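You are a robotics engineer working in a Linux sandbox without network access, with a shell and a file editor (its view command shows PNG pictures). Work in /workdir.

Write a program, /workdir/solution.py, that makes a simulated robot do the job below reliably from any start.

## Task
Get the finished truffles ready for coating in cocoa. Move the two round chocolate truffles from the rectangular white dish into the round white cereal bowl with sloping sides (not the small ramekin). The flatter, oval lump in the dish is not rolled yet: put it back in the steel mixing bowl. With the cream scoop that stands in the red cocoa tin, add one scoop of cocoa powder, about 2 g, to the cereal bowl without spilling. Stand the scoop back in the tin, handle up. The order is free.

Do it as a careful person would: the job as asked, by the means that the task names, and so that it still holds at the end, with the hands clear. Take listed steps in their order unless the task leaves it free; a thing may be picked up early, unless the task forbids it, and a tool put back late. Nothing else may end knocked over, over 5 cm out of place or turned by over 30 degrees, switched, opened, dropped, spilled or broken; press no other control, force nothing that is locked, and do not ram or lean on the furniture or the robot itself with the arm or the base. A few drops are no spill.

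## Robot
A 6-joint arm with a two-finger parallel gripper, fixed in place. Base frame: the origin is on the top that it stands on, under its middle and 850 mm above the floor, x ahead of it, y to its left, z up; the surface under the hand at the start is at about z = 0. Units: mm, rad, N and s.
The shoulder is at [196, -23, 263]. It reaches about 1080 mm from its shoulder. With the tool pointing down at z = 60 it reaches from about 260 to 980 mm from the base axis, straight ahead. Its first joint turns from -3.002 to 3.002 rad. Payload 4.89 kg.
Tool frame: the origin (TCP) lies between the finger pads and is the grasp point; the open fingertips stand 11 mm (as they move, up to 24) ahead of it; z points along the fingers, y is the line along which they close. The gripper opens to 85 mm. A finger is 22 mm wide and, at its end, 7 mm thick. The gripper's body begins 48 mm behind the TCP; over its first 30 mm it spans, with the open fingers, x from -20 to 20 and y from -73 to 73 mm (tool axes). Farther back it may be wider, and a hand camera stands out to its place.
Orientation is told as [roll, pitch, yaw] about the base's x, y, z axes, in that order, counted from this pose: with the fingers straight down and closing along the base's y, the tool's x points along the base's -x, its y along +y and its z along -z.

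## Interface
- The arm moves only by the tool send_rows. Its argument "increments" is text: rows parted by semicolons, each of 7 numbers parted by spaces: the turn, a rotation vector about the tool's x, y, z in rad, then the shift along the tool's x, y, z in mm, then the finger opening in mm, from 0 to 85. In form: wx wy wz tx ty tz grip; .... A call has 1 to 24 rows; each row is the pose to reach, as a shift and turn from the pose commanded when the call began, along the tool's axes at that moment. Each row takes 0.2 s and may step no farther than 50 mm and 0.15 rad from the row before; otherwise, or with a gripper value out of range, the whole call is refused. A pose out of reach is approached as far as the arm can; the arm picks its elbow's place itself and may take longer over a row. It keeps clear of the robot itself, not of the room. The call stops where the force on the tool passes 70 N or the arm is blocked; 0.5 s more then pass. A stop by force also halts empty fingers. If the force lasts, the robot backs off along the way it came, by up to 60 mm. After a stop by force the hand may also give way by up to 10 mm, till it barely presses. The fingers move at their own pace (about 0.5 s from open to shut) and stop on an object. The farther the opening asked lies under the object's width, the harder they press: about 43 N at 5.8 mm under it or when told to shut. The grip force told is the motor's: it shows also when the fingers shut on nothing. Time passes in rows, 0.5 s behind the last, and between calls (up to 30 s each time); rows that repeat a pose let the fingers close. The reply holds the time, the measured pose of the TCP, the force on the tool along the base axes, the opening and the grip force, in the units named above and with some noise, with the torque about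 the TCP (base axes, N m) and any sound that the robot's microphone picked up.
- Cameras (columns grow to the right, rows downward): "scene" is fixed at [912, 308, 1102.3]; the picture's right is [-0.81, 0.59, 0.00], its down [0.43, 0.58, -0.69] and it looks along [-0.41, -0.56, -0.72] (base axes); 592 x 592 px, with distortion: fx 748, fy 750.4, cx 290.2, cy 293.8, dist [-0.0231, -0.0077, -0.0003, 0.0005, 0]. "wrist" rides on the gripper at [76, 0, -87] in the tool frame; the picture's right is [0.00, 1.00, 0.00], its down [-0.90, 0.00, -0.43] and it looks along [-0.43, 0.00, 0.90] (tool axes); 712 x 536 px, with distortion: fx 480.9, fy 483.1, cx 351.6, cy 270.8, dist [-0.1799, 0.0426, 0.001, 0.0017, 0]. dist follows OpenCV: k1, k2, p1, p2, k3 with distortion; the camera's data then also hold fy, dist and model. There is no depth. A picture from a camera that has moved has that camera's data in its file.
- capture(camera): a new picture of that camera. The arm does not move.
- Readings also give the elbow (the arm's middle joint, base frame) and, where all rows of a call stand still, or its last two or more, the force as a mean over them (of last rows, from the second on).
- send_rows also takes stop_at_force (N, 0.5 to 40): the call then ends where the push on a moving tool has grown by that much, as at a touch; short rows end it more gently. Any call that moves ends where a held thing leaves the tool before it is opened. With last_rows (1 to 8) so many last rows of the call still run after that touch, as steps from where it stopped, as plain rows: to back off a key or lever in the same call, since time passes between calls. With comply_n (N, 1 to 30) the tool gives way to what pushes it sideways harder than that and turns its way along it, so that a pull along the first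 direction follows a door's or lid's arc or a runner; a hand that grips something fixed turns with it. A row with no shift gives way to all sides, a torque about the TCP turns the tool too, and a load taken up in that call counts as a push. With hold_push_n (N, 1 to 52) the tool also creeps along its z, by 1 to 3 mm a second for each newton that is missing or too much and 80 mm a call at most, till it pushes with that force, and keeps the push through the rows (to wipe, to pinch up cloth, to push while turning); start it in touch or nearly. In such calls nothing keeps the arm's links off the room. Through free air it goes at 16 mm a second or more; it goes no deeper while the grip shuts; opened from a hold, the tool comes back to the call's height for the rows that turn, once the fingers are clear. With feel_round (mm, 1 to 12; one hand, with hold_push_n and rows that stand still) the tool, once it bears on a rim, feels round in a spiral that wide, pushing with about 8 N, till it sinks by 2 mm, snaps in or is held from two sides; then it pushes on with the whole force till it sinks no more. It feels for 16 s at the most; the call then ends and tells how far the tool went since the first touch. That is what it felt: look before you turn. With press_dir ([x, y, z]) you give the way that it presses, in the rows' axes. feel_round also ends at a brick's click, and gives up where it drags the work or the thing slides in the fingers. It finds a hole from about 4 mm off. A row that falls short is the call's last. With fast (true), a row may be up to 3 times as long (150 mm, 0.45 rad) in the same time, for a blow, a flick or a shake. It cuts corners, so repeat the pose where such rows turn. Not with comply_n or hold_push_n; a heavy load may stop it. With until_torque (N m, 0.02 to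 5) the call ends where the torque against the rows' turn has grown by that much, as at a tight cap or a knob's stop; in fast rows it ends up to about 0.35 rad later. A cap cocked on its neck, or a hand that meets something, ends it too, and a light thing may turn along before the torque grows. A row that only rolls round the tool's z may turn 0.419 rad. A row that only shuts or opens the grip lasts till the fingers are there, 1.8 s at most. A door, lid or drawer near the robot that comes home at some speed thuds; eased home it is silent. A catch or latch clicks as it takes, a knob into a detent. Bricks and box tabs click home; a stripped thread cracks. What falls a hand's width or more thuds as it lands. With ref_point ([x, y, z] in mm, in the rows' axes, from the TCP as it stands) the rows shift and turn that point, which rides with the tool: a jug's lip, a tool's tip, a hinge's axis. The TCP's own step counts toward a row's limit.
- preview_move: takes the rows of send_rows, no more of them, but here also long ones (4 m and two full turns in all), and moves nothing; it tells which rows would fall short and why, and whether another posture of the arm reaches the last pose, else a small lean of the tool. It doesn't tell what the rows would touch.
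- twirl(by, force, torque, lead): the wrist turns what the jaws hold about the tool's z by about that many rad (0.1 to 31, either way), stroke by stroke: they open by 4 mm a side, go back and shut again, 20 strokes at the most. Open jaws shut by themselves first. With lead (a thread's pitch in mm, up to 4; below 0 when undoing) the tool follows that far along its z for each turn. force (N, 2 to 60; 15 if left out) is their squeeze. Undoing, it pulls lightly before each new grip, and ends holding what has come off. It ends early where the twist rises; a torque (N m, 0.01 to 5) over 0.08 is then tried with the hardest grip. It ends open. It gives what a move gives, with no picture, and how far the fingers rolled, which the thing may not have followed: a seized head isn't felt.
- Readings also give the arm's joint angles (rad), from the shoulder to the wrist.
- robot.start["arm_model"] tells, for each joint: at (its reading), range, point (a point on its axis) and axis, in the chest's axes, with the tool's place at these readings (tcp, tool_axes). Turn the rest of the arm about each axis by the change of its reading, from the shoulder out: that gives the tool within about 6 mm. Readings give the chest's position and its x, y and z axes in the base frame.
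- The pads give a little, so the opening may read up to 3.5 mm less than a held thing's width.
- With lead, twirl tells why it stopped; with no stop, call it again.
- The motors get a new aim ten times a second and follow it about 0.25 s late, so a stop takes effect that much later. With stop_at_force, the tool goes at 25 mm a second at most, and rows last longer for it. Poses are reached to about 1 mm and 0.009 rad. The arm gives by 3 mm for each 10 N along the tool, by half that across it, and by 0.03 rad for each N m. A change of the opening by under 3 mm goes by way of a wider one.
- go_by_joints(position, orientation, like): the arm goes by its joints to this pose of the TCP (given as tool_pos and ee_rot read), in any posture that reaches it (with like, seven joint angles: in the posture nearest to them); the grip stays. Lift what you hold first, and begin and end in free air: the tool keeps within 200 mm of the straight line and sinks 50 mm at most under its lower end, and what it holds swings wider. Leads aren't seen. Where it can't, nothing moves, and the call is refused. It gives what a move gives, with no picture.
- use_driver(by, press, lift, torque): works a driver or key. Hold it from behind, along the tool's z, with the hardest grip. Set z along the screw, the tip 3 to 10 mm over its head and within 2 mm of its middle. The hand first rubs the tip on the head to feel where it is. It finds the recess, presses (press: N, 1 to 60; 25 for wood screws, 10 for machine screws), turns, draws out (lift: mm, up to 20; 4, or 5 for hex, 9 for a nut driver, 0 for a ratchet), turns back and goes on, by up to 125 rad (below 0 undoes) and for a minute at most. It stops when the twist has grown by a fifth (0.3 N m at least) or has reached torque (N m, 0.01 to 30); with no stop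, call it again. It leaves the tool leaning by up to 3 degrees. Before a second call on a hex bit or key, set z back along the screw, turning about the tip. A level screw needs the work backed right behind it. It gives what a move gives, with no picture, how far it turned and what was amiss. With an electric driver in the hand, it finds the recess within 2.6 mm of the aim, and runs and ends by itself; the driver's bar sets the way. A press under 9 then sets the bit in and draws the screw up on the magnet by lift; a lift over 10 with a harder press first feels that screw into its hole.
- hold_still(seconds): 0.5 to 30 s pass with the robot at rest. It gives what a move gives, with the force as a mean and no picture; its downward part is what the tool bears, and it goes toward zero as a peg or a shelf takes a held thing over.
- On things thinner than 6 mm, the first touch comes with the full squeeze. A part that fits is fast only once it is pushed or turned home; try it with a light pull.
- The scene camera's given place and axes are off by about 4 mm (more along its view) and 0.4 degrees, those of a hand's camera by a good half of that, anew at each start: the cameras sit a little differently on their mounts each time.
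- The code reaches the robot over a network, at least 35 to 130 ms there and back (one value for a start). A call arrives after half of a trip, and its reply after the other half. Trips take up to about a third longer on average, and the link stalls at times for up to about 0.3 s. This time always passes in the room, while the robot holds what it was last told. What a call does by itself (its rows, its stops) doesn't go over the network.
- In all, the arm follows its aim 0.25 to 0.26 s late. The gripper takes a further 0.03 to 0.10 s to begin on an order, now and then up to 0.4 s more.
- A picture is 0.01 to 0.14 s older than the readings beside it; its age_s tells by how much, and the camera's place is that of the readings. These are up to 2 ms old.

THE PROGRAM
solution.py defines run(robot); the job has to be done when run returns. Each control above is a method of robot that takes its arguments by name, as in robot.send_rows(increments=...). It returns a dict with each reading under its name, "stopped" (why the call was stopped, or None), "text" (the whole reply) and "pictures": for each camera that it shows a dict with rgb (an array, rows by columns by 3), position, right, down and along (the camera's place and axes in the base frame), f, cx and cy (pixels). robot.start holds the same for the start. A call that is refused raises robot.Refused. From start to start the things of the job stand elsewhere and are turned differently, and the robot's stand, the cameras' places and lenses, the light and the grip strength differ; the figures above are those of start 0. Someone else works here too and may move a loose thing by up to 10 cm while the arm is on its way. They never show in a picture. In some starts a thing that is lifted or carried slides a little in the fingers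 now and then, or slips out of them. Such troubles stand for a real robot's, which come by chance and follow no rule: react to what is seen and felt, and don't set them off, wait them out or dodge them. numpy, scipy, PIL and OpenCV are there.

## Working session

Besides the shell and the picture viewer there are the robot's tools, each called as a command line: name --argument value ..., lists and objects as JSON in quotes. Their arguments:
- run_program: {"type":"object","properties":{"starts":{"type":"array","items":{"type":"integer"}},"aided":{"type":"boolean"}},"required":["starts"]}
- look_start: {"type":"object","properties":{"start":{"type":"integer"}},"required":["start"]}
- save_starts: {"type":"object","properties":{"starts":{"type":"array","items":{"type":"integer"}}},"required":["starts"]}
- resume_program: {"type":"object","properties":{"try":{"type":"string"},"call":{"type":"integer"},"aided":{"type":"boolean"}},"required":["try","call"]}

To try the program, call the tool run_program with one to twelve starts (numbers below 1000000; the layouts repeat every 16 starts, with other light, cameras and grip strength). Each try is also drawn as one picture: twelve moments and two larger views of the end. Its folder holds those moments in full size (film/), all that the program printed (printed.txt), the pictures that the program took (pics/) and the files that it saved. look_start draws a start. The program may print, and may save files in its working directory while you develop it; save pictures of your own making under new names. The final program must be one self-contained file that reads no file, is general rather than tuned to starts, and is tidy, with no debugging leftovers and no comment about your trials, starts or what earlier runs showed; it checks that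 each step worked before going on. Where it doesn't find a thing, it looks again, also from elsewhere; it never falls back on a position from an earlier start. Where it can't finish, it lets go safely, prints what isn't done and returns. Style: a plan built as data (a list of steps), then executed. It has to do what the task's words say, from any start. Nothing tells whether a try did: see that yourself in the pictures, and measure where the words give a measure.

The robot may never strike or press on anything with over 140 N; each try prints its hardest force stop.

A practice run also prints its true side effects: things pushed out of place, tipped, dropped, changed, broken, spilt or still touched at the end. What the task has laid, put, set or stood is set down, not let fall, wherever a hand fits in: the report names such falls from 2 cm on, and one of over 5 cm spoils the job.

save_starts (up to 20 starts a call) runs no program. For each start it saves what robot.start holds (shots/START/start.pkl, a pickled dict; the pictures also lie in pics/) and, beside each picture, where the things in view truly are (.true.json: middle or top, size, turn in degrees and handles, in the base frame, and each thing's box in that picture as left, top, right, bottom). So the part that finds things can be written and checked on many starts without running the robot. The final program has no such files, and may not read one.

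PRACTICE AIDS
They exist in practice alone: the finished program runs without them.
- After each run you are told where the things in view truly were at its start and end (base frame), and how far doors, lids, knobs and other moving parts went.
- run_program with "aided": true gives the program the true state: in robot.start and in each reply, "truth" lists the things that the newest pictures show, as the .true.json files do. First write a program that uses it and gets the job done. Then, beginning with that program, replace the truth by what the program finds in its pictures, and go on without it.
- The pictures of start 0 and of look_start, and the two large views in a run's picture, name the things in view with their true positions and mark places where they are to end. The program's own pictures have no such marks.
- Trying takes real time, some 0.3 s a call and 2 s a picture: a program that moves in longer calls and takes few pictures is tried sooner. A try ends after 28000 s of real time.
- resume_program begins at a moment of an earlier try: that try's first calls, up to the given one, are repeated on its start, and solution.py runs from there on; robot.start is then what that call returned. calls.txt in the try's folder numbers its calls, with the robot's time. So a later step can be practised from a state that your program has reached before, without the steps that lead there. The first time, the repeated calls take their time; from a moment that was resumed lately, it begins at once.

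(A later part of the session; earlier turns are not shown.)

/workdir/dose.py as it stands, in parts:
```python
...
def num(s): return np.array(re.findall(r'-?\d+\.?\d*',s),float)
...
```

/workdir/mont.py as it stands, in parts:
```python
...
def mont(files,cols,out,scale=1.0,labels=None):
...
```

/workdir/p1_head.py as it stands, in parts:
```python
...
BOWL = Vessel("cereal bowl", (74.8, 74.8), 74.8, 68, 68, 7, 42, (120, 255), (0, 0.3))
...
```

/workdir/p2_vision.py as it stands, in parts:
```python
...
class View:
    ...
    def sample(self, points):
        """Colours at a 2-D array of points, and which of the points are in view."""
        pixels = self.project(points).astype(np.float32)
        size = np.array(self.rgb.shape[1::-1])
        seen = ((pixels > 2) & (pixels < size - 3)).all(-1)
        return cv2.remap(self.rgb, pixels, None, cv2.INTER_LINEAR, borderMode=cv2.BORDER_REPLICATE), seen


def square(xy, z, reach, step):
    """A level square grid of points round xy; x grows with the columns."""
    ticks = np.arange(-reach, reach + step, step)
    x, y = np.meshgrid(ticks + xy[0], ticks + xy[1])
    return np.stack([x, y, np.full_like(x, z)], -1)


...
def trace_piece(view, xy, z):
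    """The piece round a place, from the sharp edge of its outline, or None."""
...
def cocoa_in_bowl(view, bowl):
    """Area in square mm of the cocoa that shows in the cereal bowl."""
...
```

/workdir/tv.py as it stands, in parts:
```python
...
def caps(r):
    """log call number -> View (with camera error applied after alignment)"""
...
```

```bash
cd /workdir && ls runs | tail -30; ls runs/015_start104; for s in 100 101 102 103 104 105 106 107 108 109 110 111; do echo "--- $s"; cat runs/015_start$s/printed.txt | head; grep -E "cocoa_in_bowl|heap_on_cup|find_ring|camera error|find_cup" runs/015_start$s/log.txt | tr -s ' ' | tr '\n' ';'; echo; grep confirm runs/015_start$s/log.txt | awk '{print $NF}' | tr '\n' ' '; echo; done
```

```text
011_start29
011_start30
011_start31
013_start0
013_start23
013_start26
014_start0
014_start1
014_start10
014_start11
014_start2
014_start3
014_start4
014_start5
014_start6
014_start7
014_start8
014_start9
015_start100
015_start101
015_start102
015_start103
015_start104
015_start105
015_start106
015_start107
015_start108
015_start109
015_start110
015_start111
calls.txt
film
film.png
log.txt
pics
printed.txt
solution.py
--- 100
All done.
camera error [ 0.6 2.8 -4.3]; find_ring [493.59 -50.1 169.42] 0.15 0.67; find_ring [493.61 -50.15 168.7 ] 0.29 0.83; find_cup [ 1.5 2.24 162. ]; heap_on_cup 187.0; heap_on_cup 0.0; find_cup [ 1.18 1.95 162.02]; heap_on_cup 0.0; find_ring [493.51 -46.83 170.22] -0.25 0.72; find_ring [493.45 -47.07 168.61] -0.33 0.86; cocoa_in_bowl 420.5;
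0.85 0.76 0.86 0.83 0.94 0.96 0.98 0.98 0.95 0.94 0.97 0.92 0.88 0.93 
--- 101
All done.
camera error [ 0.4 1.2 -4.5]; find_ring [515.53 -26.59 167.04] -29.68 0.48; find_ring [491.77 -50.92 168.98] -1.66 0.72; find_ring [491.85 -50.89 169.18] 0.87 0.77; find_cup [ -0.33 -0.1 162. ]; heap_on_cup 180.5; heap_on_cup 0.0; find_cup [ 0.25 -0.25 162. ]; heap_on_cup 0.0; find_ring [512.98 -22.82 167.97] -21.28 0.45; find_ring [490.56 -48.36 170.67] -1.13 0.75; find_ring [490.58 -48.74 169.63] 1.08 0.82; cocoa_in_bowl 218.25;
0.85 0.71 0.85 0.89 0.93 0.96 0.92 0.98 0.99 0.92 0.95 0.98 1.0 0.84 0.9 0.94 
--- 102
All done.
camera error [-1.8 3.3 -3. ]; find_ring [515.31 -76.93 166.83] -30.13 0.6; find_ring [491.62 -99.82 170.82] -1.91 0.67; find_ring [ 491.77 -100.03 168.51] 0.86 0.76; find_cup [ 1. -0.14 162. ]; heap_on_cup 172.25; heap_on_cup 0.0; find_cup [ 1.33 -0.35 162. ]; heap_on_cup 0.0; find_ring [516.82 -70.92 177.07] -22.06 0.59; find_ring [ 489.91 -100.51 173.67] -4.81 0.58; find_ring [489.34 -99.73 172.3 ] 1.44 0.7; cocoa_in_bowl 108.75;
0.82 0.74 0.86 0.84 0.94 0.95 0.93 0.98 0.98 0.92 0.96 0.98 0.96 0.92 0.89 0.94 
--- 103
All done.
camera error [ 5.4 -1.8 -2. ]; find_ring [516.45 -71.5 174.57] -25.97 0.53; find_ring [492.55 -99.38 170.34] -2.18 0.61; find_ring [ 492.95 -100.66 168.12] 0.72 0.73; find_cup [ -1.14 2. 162.01]; heap_on_cup 124.5; heap_on_cup 0.0; find_cup [ -0.75 1.56 162.02]; heap_on_cup 0.0; find_ring [516.15 -70.85 176.32] -21.89 0.53; find_ring [492.67 -99.33 169.26] -2.64 0.59; find_ring [ 493.1 -100.54 167.43] 0.97 0.72; cocoa_in_bowl 235.5;
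0.86 0.83 0.86 0.85 0.89 0.95 0.95 0.97 0.99 0.89 0.97 0.98 0.97 0.94 0.95 0.96 
--- 104
All done.
camera error [ 0.6 1.1 -5.3]; find_ring [ 519.2 -120.89 174.81] -27.9 0.57; find_ring [ 492.33 -150.18 171.43] -1.48 0.69; find_ring [ 492.47 -151.3 168.64] 1.05 0.81; find_cup [ -1.33 0.96 162. ]; heap_on_cup 150.0; heap_on_cup 0.0; find_cup [ -1.2 0.94 162.01]; heap_on_cup 0.0; find_ring [ 490.54 -151.96 173.14] 1.57 0.6; find_ring [ 490.22 -152.08 171.52] 0.7 0.78; cocoa_in_bowl 338.25;
0.85 0.71 0.91 0.82 0.88 0.94 0.93 0.97 0.99 0.93 0.96 0.97 0.98 0.85 0.95 
--- 105
All done.
camera error [-0.5 -1.1 -0.2]; find_ring [517.55 -71.92 164.99] -25.25 0.44; find_ring [ 491.41 -100.38 169.77] -1.68 0.66; find_ring [ 491.61 -100.77 169.43] 0.33 0.76; find_cup [ -0.33 0.48 162. ]; heap_on_cup 137.0; heap_on_cup 0.0; find_cup [ 2.11 -0.49 161.99]; heap_on_cup 0.0; find_ring [514.54 -70.78 173.74] -26.25 0.47; find_ring [491.16 -98.18 169.77] -2.09 0.73; find_ring [491.32 -98.57 168.68] 0.06 0.8; cocoa_in_bowl 363.5;
0.86 0.79 0.85 0.83 0.92 0.94 0.95 0.98 0.98 0.95 0.95 0.97 0.92 0.89 0.91 0.92 
--- 106
All done.
camera error [-1.3 -0.1 2.3]; find_ring [ 492.05 -149.89 169.23] 1.57 0.68; find_ring [ 491.89 -149.61 169.06] 1.32 0.83; find_cup [ 0.08 0.85 162.01]; heap_on_cup 143.0; heap_on_cup 0.0; find_cup [ 0.33 1.22 162.01]; heap_on_cup 0.0; find_ring [ 491.87 -146.95 172.7 ] 1.85 0.67; find_ring [ 491.61 -147.51 169.98] 1.88 0.83; cocoa_in_bowl 132.5;
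0.88 0.81 0.83 0.84 0.94 0.92 0.97 0.99 0.92 0.95 0.98 0.94 0.92 0.92 
--- 107
All done.
camera error [ 1.1 -2.5 2. ]; find_ring [491.58 -51.56 167.55] 0.73 0.7; find_ring [491.61 -51.16 169.16] 0.74 0.85; find_cup [ -1. 0.72 162. ]; heap_on_cup 94.75; heap_on_cup 0.0; find_cup [ -0.9 0.52 162. ]; heap_on_cup 0.0; find_ring [491.58 -53.55 166.2 ] 0.09 0.73; find_ring [491.59 -52.23 169.61] 0.63 0.86; cocoa_in_bowl 154.75;
0.89 0.82 0.86 0.83 0.95 0.93 0.98 0.98 0.9 0.96 0.98 0.99 0.86 0.96 
--- 108
All done.
camera error [-2.7 0.2 1.3]; find_ring [493.61 -99.42 170.01] 0.67 0.51; find_ring [493.53 -99.41 169.6 ] 0.74 0.75; find_cup [ 0.67 1.73 162. ]; heap_on_cup 161.0; heap_on_cup 0.0; find_cup [ 0.9 1.76 162.01]; heap_on_cup 0.0; find_ring [519.81 -70.94 170.12] -24.76 0.51; find_ring [493.58 -98.09 170.89] -4.27 0.65; find_ring [493.46 -97.96 169.03] 0.83 0.76; cocoa_in_bowl 96.25;
0.86 0.8 0.81 0.84 0.96 0.93 0.98 0.98 0.96 0.96 0.98 0.94 0.93 0.9 0.95 
--- 109
All done.
camera error [-0.4 -0.6 -4.8]; find_ring [ 491.42 -100.25 169.52] 0.51 0.63; find_ring [ 491.37 -100.29 169.36] 0.74 0.81; find_cup [ -1.17 0.4 162. ]; heap_on_cup 201.75; heap_on_cup 0.0; find_cup [ -1. 0.1 162.01]; heap_on_cup 0.0; find_ring [ 491.13 -101. 169.38] 0.91 0.58; find_ring [ 491.12 -101.19 168.8 ] 1.05 0.79; cocoa_in_bowl 214.5;
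0.84 0.68 0.84 0.85 0.94 0.93 0.98 0.99 0.92 0.93 0.98 0.99 0.87 0.95 
--- 110
All done.
camera error [-4. 1.4 -2.8]; find_ring [520.52 -71.51 173.23] -27.08 0.49; find_ring [ 492.98 -101.92 170.14] -3.71 0.61; find_ring [ 491.73 -100.47 170.45] 2.28 0.72; find_cup [ -1.75 1.76 162. ]; heap_on_cup 199.25; heap_on_cup 0.0; find_cup [ -0.14 1.6 162.02]; heap_on_cup 0.0; find_ring [ 490.71 -100.78 172.63] 1.59 0.52; find_ring [ 490.46 -100.87 171.75] 0.4 0.75; cocoa_in_bowl 253.5;
0.83 0.73 0.87 0.86 0.88 0.94 0.92 0.96 0.99 0.92 0.92 0.95 0.91 0.83 0.93 
--- 111
All done.
camera error [-0.6 0.7 -1.5]; find_ring [492.81 -99.14 169.07] 0.04 0.5; find_ring [492.75 -98.97 167.76] -0.18 0.74; find_cup [ 0. 1.3 162.01]; heap_on_cup 161.75; heap_on_cup 0.0; find_cup [ -2. 1.28 162.01]; heap_on_cup 0.0; find_ring [519.67 -68.76 171.43] -31.29 0.48; find_ring [ 492.89 -104.06 170.95] -3.77 0.54; find_ring [ 491.45 -101.91 171.07] 2.77 0.68; cocoa_in_bowl 107.25;
0.87 0.75 0.83 0.84 0.93 0.97 0.97 0.99 0.93 0.96 0.98 0.98 0.85 0.94 0.9 
```

```bash
cd /workdir && cat runs/015_start104/log.txt | cut -c1-200
```

```text
== find the vessels
    find_vessel dish [ 634.5 -623.2] s1.008
    find_vessel cereal bowl [ 609.6 -327.9] s1.008
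    find_vessel mixing bowl [ 245.9 -607.4] s0.977
    find_vessel cocoa tin [ 527.4 -150.4] s0.985
    find_vessel food processor bowl [ 345.8 -279.6] s0.980
== align the wrist camera
1 11.9 [611.7, -339.3, 199.1] [  0.2   0.  -73.3] w 85.3 0.0 F [-0.3, 0.7, -0.5] rows 17  
2 capture wrist
    find_vessel cereal bowl [ 610.2 -327.4] s0.976
3 17.1 [612.8, -322.5, 217.8] [ 0.3  0.1 51.5] w 85.3 0.1 F [0.2, 0.0, -0.8] rows 22  
4 capture wrist
    find_vessel cereal bowl [ 611.8 -329.3] s0.978
5 22.7 [608.8, -330.0, 244.5] [   0.2   -0.2 -105.4] w 85.3 0.0 F [-0.1, -0.3, -0.5] rows 24  
6 24.5 [607.3, -330.3, 218.9] [  -0.2    0.2 -128.1] w 85.3 0.0 F [0.6, 0.2, -0.8] rows 6  
7 capture wrist
    find_vessel cereal bowl [ 611.3 -326.3] s0.979
camera error [ 0.6  1.1 -5.3]
== put the lump back in the mixing bowl
8 27.2 [631.4, -598.9, 302.4] [ -0.1   0.1 -89.8] w 85.3 0.1 F [-0.1, 0.2, 1.5] rows 10  
9 capture wrist
    find_vessel dish [ 636.7 -624.7] s0.999
    find_pieces ([ 682.9 -588.6] 32.5x31.3 a77 s0.30) ([ 631.7 -635.1] 43.7x29.5 a-70 s0.31) ([ 688.2 -538.5] 34.6x32.7 a55 s0.44)
10 30.1 [633.1, -633.9, 134.1] [  0.2  -0.3 -69.6] w 45.2 0.1 F [0.1, 0.2, 0.3] rows 6  
11 capture wrist
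    find_pieces ([ 631.8 -635.9] 43.9x29.8 a-72 s0.30)
12 31.6 [632.0, -636.3, 104.7] [ -0.1   0.1 -69.6] w 45.2 0.0 F [-0.4, 0.6, -0.4] rows 3  
13 35.8 [632.1, -636.8, 27.8] [ -0.1   0.1 -70.1] w 45.2 0.1 F [0.5, 0.5, 0.1] rows 18 4 
14 capture wrist
    piece_in_hand [-13.  59.]
15 37.3 [632.3, -637.1, 28.8] [  0.    0.  -70.1] w 26.1 1.7 F [1.4, -0.4, 2.6] rows 3  
16 39.5 [632.5, -637.0, 112.9] [ -0.1   0.1 -70.1] w 25.6 1.4 F [-0.5, -0.6, -0.3] rows 8  
17 capture wrist
    piece_in_hand [-12.  61.]
18 43.8 [245.6, -608.6, 269.4] [   0.    -0.2 -113. ] w 25.6 0.9 F [0.5, -0.1, -0.2] rows 18  
19 capture wrist
    find_vessel mixing bowl [ 245.1 -619.1] s0.967
    piece_in_hand [-9. 61.]
20 45.7 [245.3, -620.7, 161.1] [   0.3    0.  -112.9] w 25.6 1.0 F [0.8, -0.4, 0.4] rows 6  
21 capture wrist
    piece_in_hand [-9. 61.]
22 51.2 [245.4, -619.6, 51.9] [  -0.1    0.  -112.9] w 25.6 0.9 F [0.0, -1.3, 1.0] rows 24 2.5 
23 52.3 [245.3, -620.1, 50.3] [  -0.1    0.  -112.9] w 25.6 1.3 F [0.1, -0.2, 2.1] rows 6 2.5 stopped in row 2: the force on the tool changed by as much as was asked; the commanded pose now lies on th
24 53.6 [245.1, -620.0, 49.6] [  -0.1    0.  -113. ] w 35.4 0.0 F [0.7, 0.2, 0.5] rows 3  
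25 55.6 [244.7, -619.1, 89.1] [  -0.1    0.  -113. ] w 35.4 0.0 F [0.2, 0.2, 0.0] rows 7  
26 57.0 [244.1, -619.5, 165.4] [  -0.1    0.  -112.9] w 35.4 0.1 F [0.1, -0.4, 1.0] rows 4  
27 58.4 [244.2, -619.7, 165.5] [   0.2    0.  -113. ] w 50.4 0.1 F [-0.1, 0.6, -0.5] rows 3  
== move the first truffle to the cereal bowl
28 62.4 [614.9, -338.0, 196.9] [ -0.1   0.1 -73.1] w 50.4 0.1 F [-0.3, -1.4, -0.2] rows 17  
29 capture wrist
    find_vessel cereal bowl [ 611.6 -328.1] s0.999
    find_pieces 
30 65.4 [635.2, -598.7, 300.9] [  0.    0.2 -89.4] w 50.4 0.1 F [-0.3, -0.5, -0.5] rows 11  
31 capture wrist
    find_vessel dish [ 636.6 -624.9] s0.998
    find_pieces ([ 682.8 -588.7] 32.5x31.2 a75 s0.29) ([ 688.1 -538.7] 34.5x32.5 a61 s0.42)
32 68.5 [683.0, -588.8, 132.3] [  0.1   0.1 -89.9] w 47.7 0.1 F [0.4, 0.2, -0.6] rows 6  
33 capture wrist
    find_pieces ([ 682.8 -589.6] 31.8x31.0 a-90 s0.29)
34 69.9 [682.7, -590.4, 102.0] [ -0.1  -0.4 -90.4] w 47.7 0.0 F [-1.0, -0.5, 0.5] rows 3  
35 73.8 [682.4, -589.8, 31.1] [  0.1   0.  -90. ] w 47.7 0.1 F [0.1, 0.6, 0.0] rows 17 4 
36 capture wrist
    piece_in_hand [-9. 54.]
37 75.3 [682.5, -589.8, 31.2] [  0.1  -0.1 -90. ] w 27.4 0.8 F [0.2, -0.5, 0.6] rows 3  
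38 77.5 [682.9, -589.8, 114.5] [  0.1   0.  -90. ] w 27.4 0.4 F [0.2, 0.5, -1.2] rows 8  
39 capture wrist
    piece_in_hand [-9. 44.]
40 80.2 [620.7, -356.7, 130.7] [  0.2   0.1 -73. ] w 27.4 0.1 F [-0.1, 0.0, 0.1] rows 10  
41 capture wrist
    find_vessel cereal bowl [ 611.6 -328.1] s0.999
    find_pieces 
42 81.9 [605.0, -311.8, 125.5] [  0.2   0.1 -70.2] w 27.4 0.5 F [-0.6, 0.3, -0.8] rows 4  
43 capture wrist
    confirm cereal bowl [0.2 0.2] 0.85
    piece_in_hand [-10.  46.]
44 84.6 [605.8, -312.4, 88.8] [ -0.2  -0.2 -69.8] w 27.4 0.0 F [-0.1, -0.3, -0.6] rows 10 2 
45 capture wrist
    confirm cereal bowl [0.2 0. ] 0.71
46 88.0 [605.0, -314.1, 36.1] [ -0.1   0.3 -70.2] w 27.4 0.4 F [0.4, -0.7, -0.1] rows 13 2.5 
47 89.2 [604.6, -313.7, 36.0] [ -0.1   0.3 -70.2] w 35.6 0.1 F [0.4, -0.7, 0.7] rows 3  
48 91.2 [605.4, -313.4, 76.9] [ -0.1   0.3 -70.2] w 35.6 0.1 F [-0.6, 0.7, -0.3] rows 7  
49 92.5 [607.1, -314.1, 151.3] [ -0.1   0.3 -70.2] w 35.6 0.1 F [-0.3, 0.7, 0.3] rows 4  
50 94.3 [607.1, -314.1, 151.2] [ -0.1   0.3 -70.2] w 49.8 0.1 F [-0.6, 0.1, -0.7] rows 3  
51 95.7 [613.7, -338.4, 198.4] [ -0.1   0.2 -72.9] w 49.8 0.2 F [-0.3, -0.6, 0.2] rows 4  
52 capture wrist
    find_vessel cereal bowl [ 611.7 -327.9] s1.000
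    find_pieces ([ 602.2 -312.2] 34.1x31.6 a-49 s0.25)
== move the second truffle to the cereal bowl
53 97.2 [613.7, -337.6, 198.0] [  0.3  -0.1 -73.4] w 49.8 0.1 F [-0.2, 0.1, 0.0] rows 3  
54 capture wrist
    find_vessel cereal bowl [ 611.8 -327.8] s0.999
    find_pieces ([ 603.4 -312.1] 33.7x29.8 a-73 s0.25)
55 100.3 [636.8, -598.0, 303.8] [ -0.2  -0.3 -89.6] w 49.8 0.1 F [0.4, 0.2, 0.1] rows 11  
56 capture wrist
    find_vessel dish [ 636.6 -624.9] s0.999
    find_pieces ([ 688.  -538.7] 34.4x32.6 a57 s0.38)
57 103.8 [687.9, -537.2, 134.1] [ -0.1   0.2 -90.1] w 48.8 0.0 F [-0.4, -0.1, -0.3] rows 8  
58 capture wrist
    find_pieces ([ 688.3 -539.6] 32.7x31.9 a51 s0.28)
59 105.1 [687.3, -538.3, 103.8] [  0.3   0.  -89.6] w 48.8 0.0 F [0.9, 0.3, 0.0] rows 3  
60 109.1 [687.9, -540.6, 31.8] [  0.1  -0.4 -90.1] w 48.8 0.2 F [-0.4, 0.2, -0.1] rows 17 4 
61 capture wrist
    piece_in_hand [-8. 61.]
62 110.6 [688.0, -540.6, 31.8] [ -0.4  -0.2 -90.1] w 28.9 0.8 F [-0.8, -0.1, 0.2] rows 3  
63 112.8 [688.2, -539.6, 116.8] [ -0.4  -0.2 -90.1] w 28.9 0.4 F [0.5, 0.0, 0.0] rows 8  
64 capture wrist
    piece_in_hand [-9. 53.]
65 115.2 [621.1, -358.0, 129.5] [  0.1  -0.1 -73.2] w 28.9 0.3 F [-0.2, 0.4, -0.3] rows 9  
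66 capture wrist
    find_vessel cereal bowl [ 611.8 -327.9] s1.000
    find_pieces ([ 603.4 -312.1] 34.8x29.7 a-64 s0.30)
67 116.9 [620.0, -343.0, 125.8] [  0.1  -0.1 -62. ] w 28.9 1.3 F [0.3, 0.5, 0.4] rows 4  
68 capture wrist
    confirm cereal bowl [-0.1 -0.2] 0.91
    piece_in_hand [-9. 53.]
69 119.6 [620.0, -343.4, 88.4] [  0.1  -0.1 -62. ] w 28.9 1.0 F [0.4, -0.1, -0.2] rows 10 2 
70 capture wrist
    confirm cereal bowl [ 0.1 -0.5] 0.82
71 122.9 [619.9, -343.1, 35.8] [  0.1   0.  -61.5] w 28.9 0.8 F [-0.1, 0.4, -1.0] rows 13 2.5 
72 124.3 [619.9, -343.0, 35.9] [ -0.2   0.4 -61.5] w 37.1 0.0 F [-0.1, 0.9, 1.4] rows 3  
73 126.1 [618.9, -344.8, 76.2] [ -0.2   0.4 -61.5] w 37.1 0.2 F [-0.5, 0.2, 0.4] rows 6  
74 127.5 [616.8, -343.1, 150.5] [ -0.2   0.4 -61.5] w 37.1 0.0 F [-0.1, 0.4, -0.6] rows 4  
75 128.9 [616.8, -343.1, 150.4] [ -0.2   0.4 -61.5] w 50.2 0.0 F [-0.7, 0.0, 0.0] rows 3  
76 130.3 [614.5, -336.5, 199.2] [  0.1  -0.1 -73.2] w 50.2 0.0 F [0.4, 0.1, 0.0] rows 4  
77 capture wrist
    find_vessel cereal bowl [ 611.6 -328.2] s1.000
    find_pieces ([ 618.4 -343.6] 34.0x30.5 a-64 s0.26) ([ 603.2 -312.6] 34.7x29.2 a-67 s0.32)
== see that the dish is empty
78 133.8 [638.0, -601.1, 303.3] [  0.1   0.2 -89.5] w 50.2 0.0 F [-0.4, 0.5, 0.4] rows 11  
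79 capture wrist
    find_vessel dish [ 636.7 -624.6] s0.999
    find_pieces 
== add a scoop of cocoa to the cereal bowl
80 138.0 [533.8, -162.9, 266.4] [  0.1  -0.1 -61.1] w 50.2 0.0 F [-0.4, 1.1, -0.2] rows 13  
81 capture wrist
    find_vessel cocoa tin [ 529.5 -150.8] s0.999
    find_ring [ 519.2  -120.89  174.81] -27.9 0.57
82 140.9 [509.6, -93.6, 253.6] [ -0.3   0.  -71. ] w 85.1 0.0 F [0.5, 0.6, -0.3] rows 4  
83 capture wrist
    confirm cocoa tin [0.8 0. ] 0.88
    find_ring [ 492.33 -150.18  171.43] -1.48 0.69
84 147.1 [471.2, -149.6, 254.5] [ 0.1 -0.3 -1. ] w 85.1 0.1 F [0.5, 0.1, 0.7] rows 12  
85 capture wrist
    confirm cocoa tin [ 0.5 -0.5] 0.94
    find_ring [ 492.47 -151.3   168.64] 1.05 0.81
86 153.4 [470.9, -152.3, 251.6] [ 14.6  -0.3 -88.8] w 40.0 0.1 F [0.1, -0.6, -0.1] rows 14  
87 capture wrist
    confirm cocoa tin [ 0.2 -0.1] 0.93
88 157.5 [489.2, -150.7, 179.4] [ 14.8   0.2 -88.8] w 40.0 0.0 F [0.0, 0.4, -0.8] rows 17 3 
89 158.9 [489.2, -150.7, 179.6] [ 14.9   0.2 -88.8] w 8.7 26.2 F [-0.9, -0.4, 0.6] rows 3  
90 163.7 [490.4, -152.1, 329.0] [ 14.8   0.2 -88.8] w 8.7 26.1 F [-0.3, 1.2, -0.4] rows 21  
91 165.1 [478.2, -142.1, 335.6] [ 15.1   0.4 -89.2] w 8.7 26.2 F [-1.4, 0.8, 0.3] rows 4  
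92 capture wrist
    confirm cocoa tin [-0.6  0.2] 0.97
    find_cup [ -1.33   0.96 162.  ]
    heap_on_cup 150.0
93 167.4 [452.0, -152.1, 340.3] [ 30.    0.2 -88.8] w 8.7 25.8 F [1.2, -1.1, -0.5] rows 8  
94 171.0 [568.3, -396.9, 338.6] [ 30.    0.3 -33. ] w 8.7 25.7 F [-0.9, 0.5, 0.1] rows 15  
95 capture wrist
    find_vessel cereal bowl [ 611.6 -328.5] s1.001
96 173.6 [566.5, -397.4, 253.3] [ 30.1   0.5 -33. ] w 8.7 25.8 F [0.4, -0.3, -0.3] rows 9  
97 capture wrist
    confirm cereal bowl [-0.5 -0.1] 0.99
98 176.5 [566.1, -397.5, 211.8] [ 30.1   0.5 -33. ] w 8.7 26.3 F [0.2, -0.1, 0.4] rows 11 2 
99 capture wrist
    confirm cereal bowl [-0.4  0. ] 0.93
100 179.0 [611.5, -328.9, 234.4] [ -0.1   0.4 -33.3] w 8.7 25.6 F [1.2, 1.1, -0.3] rows 9  
101 capture wrist
    confirm cereal bowl [-0.1  0.3] 0.96
102 182.1 [673.3, -233.2, 188.4] [-45.    0.4 -33.5] w 8.7 26.2 F [0.6, 0.0, -0.5] rows 12  
104 capture wrist
    heap_on_cup 0.0
105 188.5 [566.5, -397.6, 337.7] [ 30.    0.4 -32.8] w 8.7 25.5 F [-0.5, -0.6, -0.3] rows 23  
== stand the scoop back in the tin
106 192.1 [446.5, -152.8, 339.1] [ 30.2   0.5 -88.7] w 8.7 26.3 F [-0.3, 0.4, -0.6] rows 15  
107 capture wrist
    find_vessel cocoa tin [ 529.1 -151. ] s0.988
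108 194.2 [478.0, -142.6, 336.6] [ 14.8   0.3 -88.8] w 8.7 25.5 F [0.0, 0.4, 0.7] rows 7  
109 capture wrist
    confirm cocoa tin [0.1 0.2] 0.97
    find_cup [ -1.2    0.94 162.01]
    heap_on_cup 0.0
110 195.8 [488.6, -151.5, 333.5] [ 14.4   0.5 -88.8] w 8.7 25.5 F [-0.3, -0.5, 0.1] rows 4  
111 199.6 [492.8, -152.4, 267.4] [ 13.7   0.4 -88.8] w 8.7 26.1 F [-0.2, 0.5, 0.2] rows 16 3 
112 capture wrist
    confirm cocoa tin [0.5 0.1] 0.98
113 204.2 [493.7, -151.2, 181.2] [ 13.8   0.4 -88.8] w 8.7 26.0 F [0.5, 0.1, 2.2] rows 20 3 stopped in row 20: the force on the tool changed by as much as was asked; the commanded pose now lies on the
114 capture wrist
    confirm cocoa tin [1.3 0.7] 0.85
115 205.7 [493.5, -151.1, 180.7] [ 13.8   0.4 -88.8] w 30.2 0.0 F [0.3, 0.6, -0.4] rows 3  
116 207.9 [476.8, -152.0, 255.4] [ 13.8   0.4 -88.8] w 30.2 0.0 F [-0.2, -0.3, -0.4] rows 8  
117 209.5 [476.8, -152.0, 255.3] [ 13.8   0.4 -88.8] w 85.2 0.1 F [-0.3, -0.2, -0.6] rows 3  
118 211.5 [535.6, -162.8, 266.9] [ -0.1   0.  -61.2] w 85.2 0.0 F [0.4, 0.1, -0.2] rows 7  
119 capture wrist
    find_vessel cocoa tin [ 529.2 -150.6] s1.003
    find_ring [ 490.54 -151.96  173.14] 1.57 0.6
120 215.6 [468.1, -153.1, 254.0] [ 0.  -0.4  2.1] w 85.2 0.0 F [-0.4, 0.1, 0.7] rows 11  
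121 capture wrist
    confirm cocoa tin [ 0.5 -0.2] 0.95
    find_ring [ 490.22 -152.08  171.52] 0.7 0.78
== see the cocoa in the cereal bowl
122 223.1 [613.6, -339.5, 196.0] [ -0.4   0.1 -73.1] w 85.2 0.0 F [0.0, -0.3, 0.0] rows 15  
123 capture wrist
    find_vessel cereal bowl [ 611.7 -328. ] s0.999
    cocoa_in_bowl 338.25
== take the hand clear
124 225.9 [419.7, -231.6, 357.9] [  0.   -0.1 -73.2] w 85.2 0.1 F [0.0, 1.2, 0.3] rows 10  
```

View /workdir/runs/015_start104/film.png

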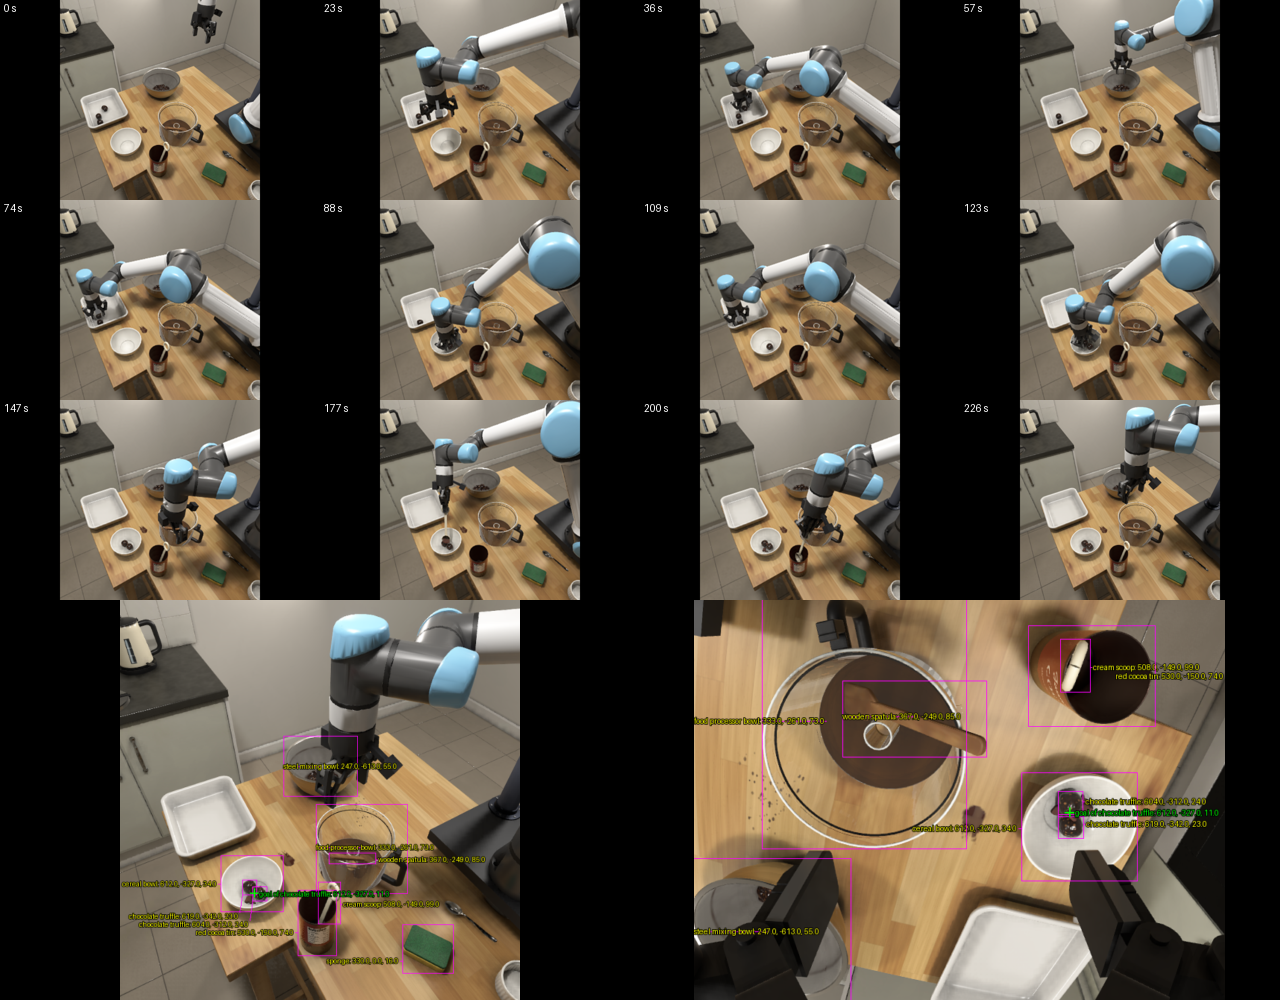

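```bash
cd /workdir && cat tv.py mont.py dose.py dev_dose.py; ls runs/015_start104/pics | tail -5; ls runs/015_start104/film
```

```text
import pickle,glob,json,sys,time,os
exec(open('p1_head.py').read()+open('p2_vision.py').read())
NAMES={'white ceramic dish':DISH,'cereal bowl':BOWL,'steel mixing bowl':STEEL,'red cocoa tin':TIN,'food processor bowl':PROCESSOR}
def truth(s):
    t=json.load(open(f'shots/{s%16}/pics/000_scene.true.json'))['things']; T={x['name']:np.array(x['centre'][:2]) for x in t if 'centre' in x}
    T['white ceramic dish']=T['red cocoa tin']+[107,-474]; T['food processor bowl']=T['red cocoa tin']+[-197,-111]+ 25*np.array([-.42,-.9])
    return T
def shot(s,c='scene'): return View(pickle.load(open(f'shots/{s}/start.pkl','rb'))['pictures'][c])
def pv(r,n,c='wrist'): return View(pickle.load(open(f'runs/{r}/{n}.pkl','rb'))['pictures'][c])
def fmt(f,t): return '   --    ' if f is None else '%4.0f,%4.0f'%tuple(f.xy-t)
def pic(r,n,shift=(0,0,0)):
    f=glob.glob(f'runs/{r}/pics/{n:03d}_*.png')[0]; d=json.load(open(f[:-4]+'.json')); d['rgb']=cv2.imread(f)[...,::-1]
    return View(d,shift)
CAM=np.array([[0,1,0],[-0.903,0,-0.43],[-0.43,0,0.903]])
def tool(v):
    R=v.axes.T@CAM; return v.origin-R@[76,0,-87],R
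def im(v): return np.ascontiguousarray(v.rgb[...,::-1].astype(np.uint8))
def caps(r):
    """log call number -> View (with camera error applied after alignment)"""
    L=open(f'runs/{r}/log.txt').read().split('\n'); files=[f for f in sorted(glob.glob(f'runs/{r}/pics/*.png')) if not os.path.basename(f).startswith('000')]
    out={}; err=np.zeros(3); k=0
    for i,l in enumerate(L):
        if l.startswith('camera error'): err=np.array(l.split('[')[1].strip(' ]').split(),float)
        if ' capture ' in l:
            f=files[k]; k+=1; d=json.load(open(f[:-4]+'.json')); d['rgb']=cv2.imread(f)[...,::-1]
            v=View(d)
            if 'wrist' in l: v.tcp,v.R=tool(v); v.origin=v.origin+v.R@err
            j=i+1; v.res=[]
            while j<len(L) and L[j].startswith('    '): v.res.append(L[j].strip()); j+=1
            out[int(l.split()[0])]=v
    return out
import cv2,numpy as np,sys
def mont(files,cols,out,scale=1.0,labels=None):
    ims=[cv2.imread(f) if isinstance(f,str) else f for f in files]
    ims=[cv2.resize(i,None,fx=scale,fy=scale,interpolation=cv2.INTER_AREA if scale<1 else cv2.INTER_CUBIC) for i in ims]
    h=max(i.shape[0] for i in ims);w=max(i.shape[1] for i in ims)
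    rows=(len(ims)+cols-1)//cols
    M=np.zeros((rows*h,cols*w,3),np.uint8)
    for k,i in enumerate(ims):
        y,x=k//cols*h,k%cols*w
        M[y:y+i.shape[0],x:x+i.shape[1]]=i
        if labels: cv2.putText(M,str(labels[k]),(x+4,y+18),0,0.6,(0,255,255),2)
    cv2.imwrite(out,M)
import pickle
def pk(run,name,cam='wrist'):
    import glob
    d=sorted(glob.glob(f'runs/{run:03d}_*'))[0] if isinstance(run,int) else 'runs/'+run
    return pickle.load(open(f'{d}/{name}.pkl','rb'))['pictures'][cam]
def bgr(d,g=1.0): return (255*(d['rgb'][...,::-1]/255.)**g).astype(np.uint8)
from tv import *
from mont import mont
import re
def num(s): return np.array(re.findall(r'-?\d+\.?\d*',s),float)
def heap_area(v,xy):
    g=square(xy,10,55,0.5); c,_=v.sample(g); ins=np.linalg.norm(g[...,:2]-xy,axis=-1)<55
    w=np.percentile(c[ins],75,axis=0); q=c/w
    m=(q[...,1]<0.82*q[...,0])&(q[...,0]<0.85)&ins | (q[...,0]<0.28)&ins
    return m.sum()/4
if __name__=='__main__':
  o=[];o2=[];W=[];A=[];H=[]
  for d in sorted(glob.glob(f'runs/{sys.argv[1]}_start*'),key=lambda d:int(d.split('start')[1])):
    r=d[5:]; C=caps(r); L=open(d+'/log.txt').read()
    w=np.array(json.load(open(d+'/w.json'))) if os.path.exists(d+'/w.json') else np.zeros(1); W.append(w)
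    hp=[float(x) for x in re.findall(r'heap_on_cup (\S+)',L)]
    v=[v for v in C.values() if any('cocoa_in' in x for x in v.res)][-1]; xy=num(v.res[0])[:2]
    a=heap_area(v,xy); A.append(a); H.append(hp[0])
    o.append(cv2.resize(v.sample(square(xy,10,45,0.5))[0][...,::-1].astype(np.uint8),(130,130)))
    vv=[v for v in C.values() if any('find_cup' in x for x in v.res)][0]; o2.append(im(vv)[130:260,290:420])
    print(r,'g %.1f'%(-w.mean()/9.81e-3-14.0),'heap',hp,'area',a,re.findall(r'cocoa_in_bowl (\S+)',L),[x[:14] for x in re.findall(r'find_cup (.*)',L)][:1])
  W=np.concatenate(W); print('mean g',-W.mean()/9.81e-3-14,'+-',W.std()/9.81e-3/len(W)**.5,'area',np.mean(A),np.std(A),'corr',np.corrcoef(A,H)[0,1])
  mont(o2+o,len(o),'v/a.png')

NW = 22
_pour_log = []
def _weigh(job):
    job.take_scoop(); job.scoop_yaw = job.hand.pose[5]
    job.fill_scoop()
    job.hand.move(job.cup_in_tin(4.5, CUP_CLEAR_Z, CARRY_ROLL), stride=10)
    W = [job.robot.hold_still(seconds=30)['mean force'][2] for _ in range(NW)]
    json.dump(W, open('w.json', 'w'))
    job.inspect_cup()
    job.pour()
def _heap(job):
    b, v = job.locate(BOWL); cocoa_in_bowl(v, b)
    job.look_at(b.xy, 10, 170, bearing(b.xy) + 45)
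PLAN = PLAN[:2] + [Step('weigh', _weigh, attempts=1), PLAN[7], Step('heap', _heap, attempts=1)]
146_wrist.png
148_wrist.json
148_wrist.png
151_wrist.json
151_wrist.png
00_0s.png
01_23s.png
02_36s.png
03_57s.png
04_74s.png
05_88s.png
06_109s.png
07_123s.png
08_147s.png
09_177s.png
10_200s.png
11_226s.png
```

```bash
cd /workdir && cat > endpics.py <<'EOF'
from tv import *
from mont import mont
from dose import heap_area,num
import re
o=[];lab=[]
ds=sorted(glob.glob(f'runs/{sys.argv[1]}_start*'),key=lambda d:int(d.split('start')[1]))
for d in ds:
    r=d[5:]; C=caps(r)
    vs=[v for v in C.values() if any('cocoa_in' in x for x in v.res)]
    if not vs: continue
    v=vs[-1]; xy=num(v.res[0])[:2]
    o.append(v.sample(square(xy,20,80,0.5))[0][...,::-1].astype(np.uint8)); lab.append(r[9:]+' '+v.res[-1].split()[-1])
mont(o,4,'v/a.png',1.0,lab)
o=[]
for d in ds:
    f=sorted(glob.glob(d+'/film/*.png'))
    i=cv2.imread(f[3]); o.append(i)
mont(o,4,'v/b.png',0.55,[d[14:] for d in ds])
EOF
python3 endpics.py 015
```

```text
(no output)
```

View /workdir/v/a.png

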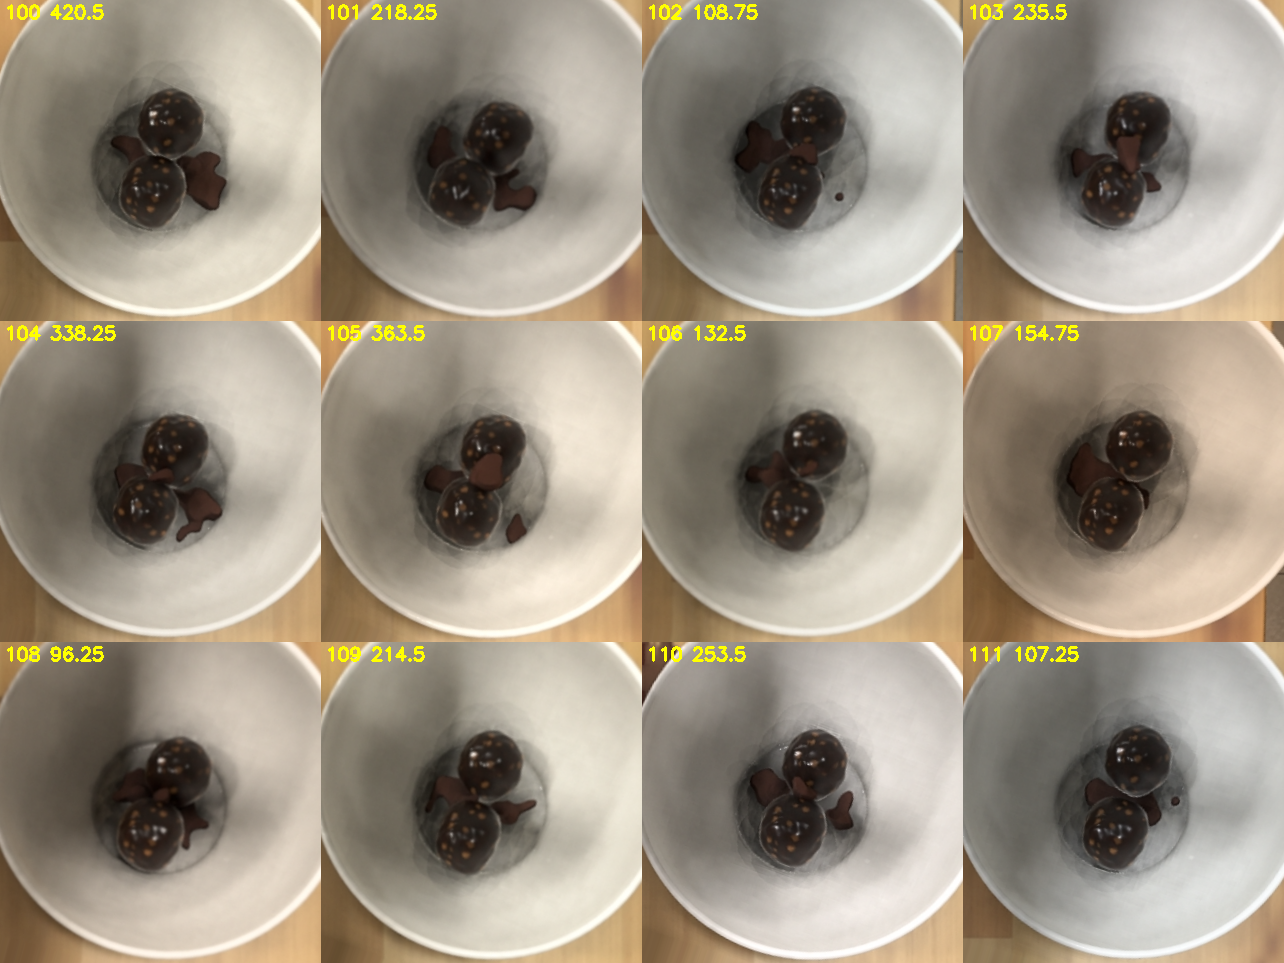

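```bash
cd /workdir && cat > t11.py <<'EOF'
from tv import *
from dose import num
import tv
for s in range(100,112):
    r=f'015_start{s}'; C=caps(r); ks=sorted(C)
    # bowl with two truffles, before cocoa
    v=[v for v in C.values() if len(v.res)==2 and 'cereal' in v.res[0] and v.res[1].count('(')==2][-1]
    b=replace(BOWL,xy=num(v.res[0])[:2]); out=[s,'nococoa',cocoa_in_bowl(v,b)]
    tv.FINGERTIP_ROW=1.0
    for i,k in enumerate(ks):
        v=C[k]
        if v.res and v.res[0].startswith('piece_in_hand') and v.tcp[2]<40:
            p=num(C[ks[i-1]].res[0]); t=trace_piece(v,p[:2],20 if p[2]<40 else 16)
            out.append('None' if t is None else '%s %.0fx%.0f f%.2f'%((t.xy-p[:2]).round(1),t.length,t.width,t.fit))
    tv.FINGERTIP_ROW=0.58
    print(*out)
EOF
python3 t11.py; python3 dose.py 014 | tail -14
```

```text
100 nococoa 9.0 [-0.  -0.8] 41x33 f0.73 None [1.3 0.6] 34x32 f0.83
101 nococoa 0.0 [ 1.  -0.8] 41x34 f0.67 [ 1.1 -0.3] 35x31 f0.82 [0.5 0.4] 37x33 f0.78
102 nococoa 0.0 [ 1.3 -0.4] 41x34 f0.68 None [ 2.  -0.3] 33x31 f0.93
103 nococoa 9.0 [ 0.7 -0.1] 40x34 f0.68 [ 1.1 -0. ] 36x30 f0.82 [-0.1  2.4] 39x34 f0.73
104 nococoa 0.0 [ 0.8 -0. ] 41x33 f0.77 [0.9 0.4] 36x30 f0.85 [-0.3  2.4] 39x33 f0.73
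105 nococoa 0.0 [ 0.6 -0.6] 40x34 f0.65 [ 1.1 -0.4] 36x29 f0.80 [0.2 1.9] 39x33 f0.73
106 nococoa 0.0 [-0.1 -0.3] 41x32 f0.70 [1.  4.8] 39x31 f0.60 [ 1.6 -0.1] 33x32 f0.85
107 nococoa 0.0 [ 0.9 -0.4] 40x34 f0.78 [-0.4  3.8] 42x32 f0.63 [ 2.  -0.2] 34x33 f0.83
108 nococoa 0.0 [ 0.2 -0.4] 41x32 f0.75 [-0.5  6.5] 40x28 f0.68 [ 1.9 -0.3] 33x32 f0.97
109 nococoa 0.0 [ 0.5 -0.6] 40x33 f0.78 None [1.5 0.6] 33x32 f0.87
110 nococoa 0.0 [ 0.1 -1. ] 42x32 f0.75 None [ 1.9 -0.3] 34x32 f0.85
111 nococoa 0.0 [ 0.6 -0.8] 41x32 f0.73 None [ 1.8 -0.4] 33x31 f0.97
014_start0 g 1.8 heap [162.75, 166.25, 0.0, 0.0] area 623.0 ['557.0'] ['[ -1.89   1.82']
014_start1 g 2.5 heap [113.5, 115.5, 0.0, 0.0] area 451.5 ['351.75'] ['[8.0000e-02 1.']
014_start2 g 3.7 heap [150.25, 155.0, 0.0, 0.0] area 498.25 ['362.5'] ['[  1.     2.92']
014_start3 g 3.9 heap [142.25, 137.5, 0.0, 0.0] area 589.25 ['506.5'] ['[ -0.75   0.44']
014_start4 g 2.1 heap [168.75, 166.5, 0.0, 0.0] area 575.0 ['453.25'] ['[ -0.83   1.76']
014_start5 g 2.0 heap [192.0, 191.5, 0.0, 0.0] area 582.25 ['293.0'] ['[ -0.9    1.12']
014_start6 g 1.6 heap [176.0, 176.5, 0.0, 0.0] area 497.0 ['430.0'] ['[  1.     1.  ']
014_start7 g 2.1 heap [178.75, 173.5, 0.0, 0.0] area 627.0 ['454.75'] ['[  0.5    1.65']
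014_start8 g 1.1 heap [95.5, 94.75, 0.0, 0.0] area 531.25 ['377.75'] ['[ -0.5    2.  ']
014_start9 g 2.5 heap [163.5, 170.0, 0.0, 0.0] area 446.25 ['343.0'] ['[ -1.33   0.36']
014_start10 g 1.7 heap [164.5, 158.0, 0.0, 0.0] area 730.25 ['422.0'] ['[  1.     1.13']
014_start11 g 3.7 heap [133.0, 138.0, 0.0, 0.0] area 541.5 ['471.5'] ['[ -1.1   1.3 1']
mean g 2.3909739597813022 +- 0.17817571319059844 area 557.7083333333334 77.79130958675411 corr 0.3556816764343238
```

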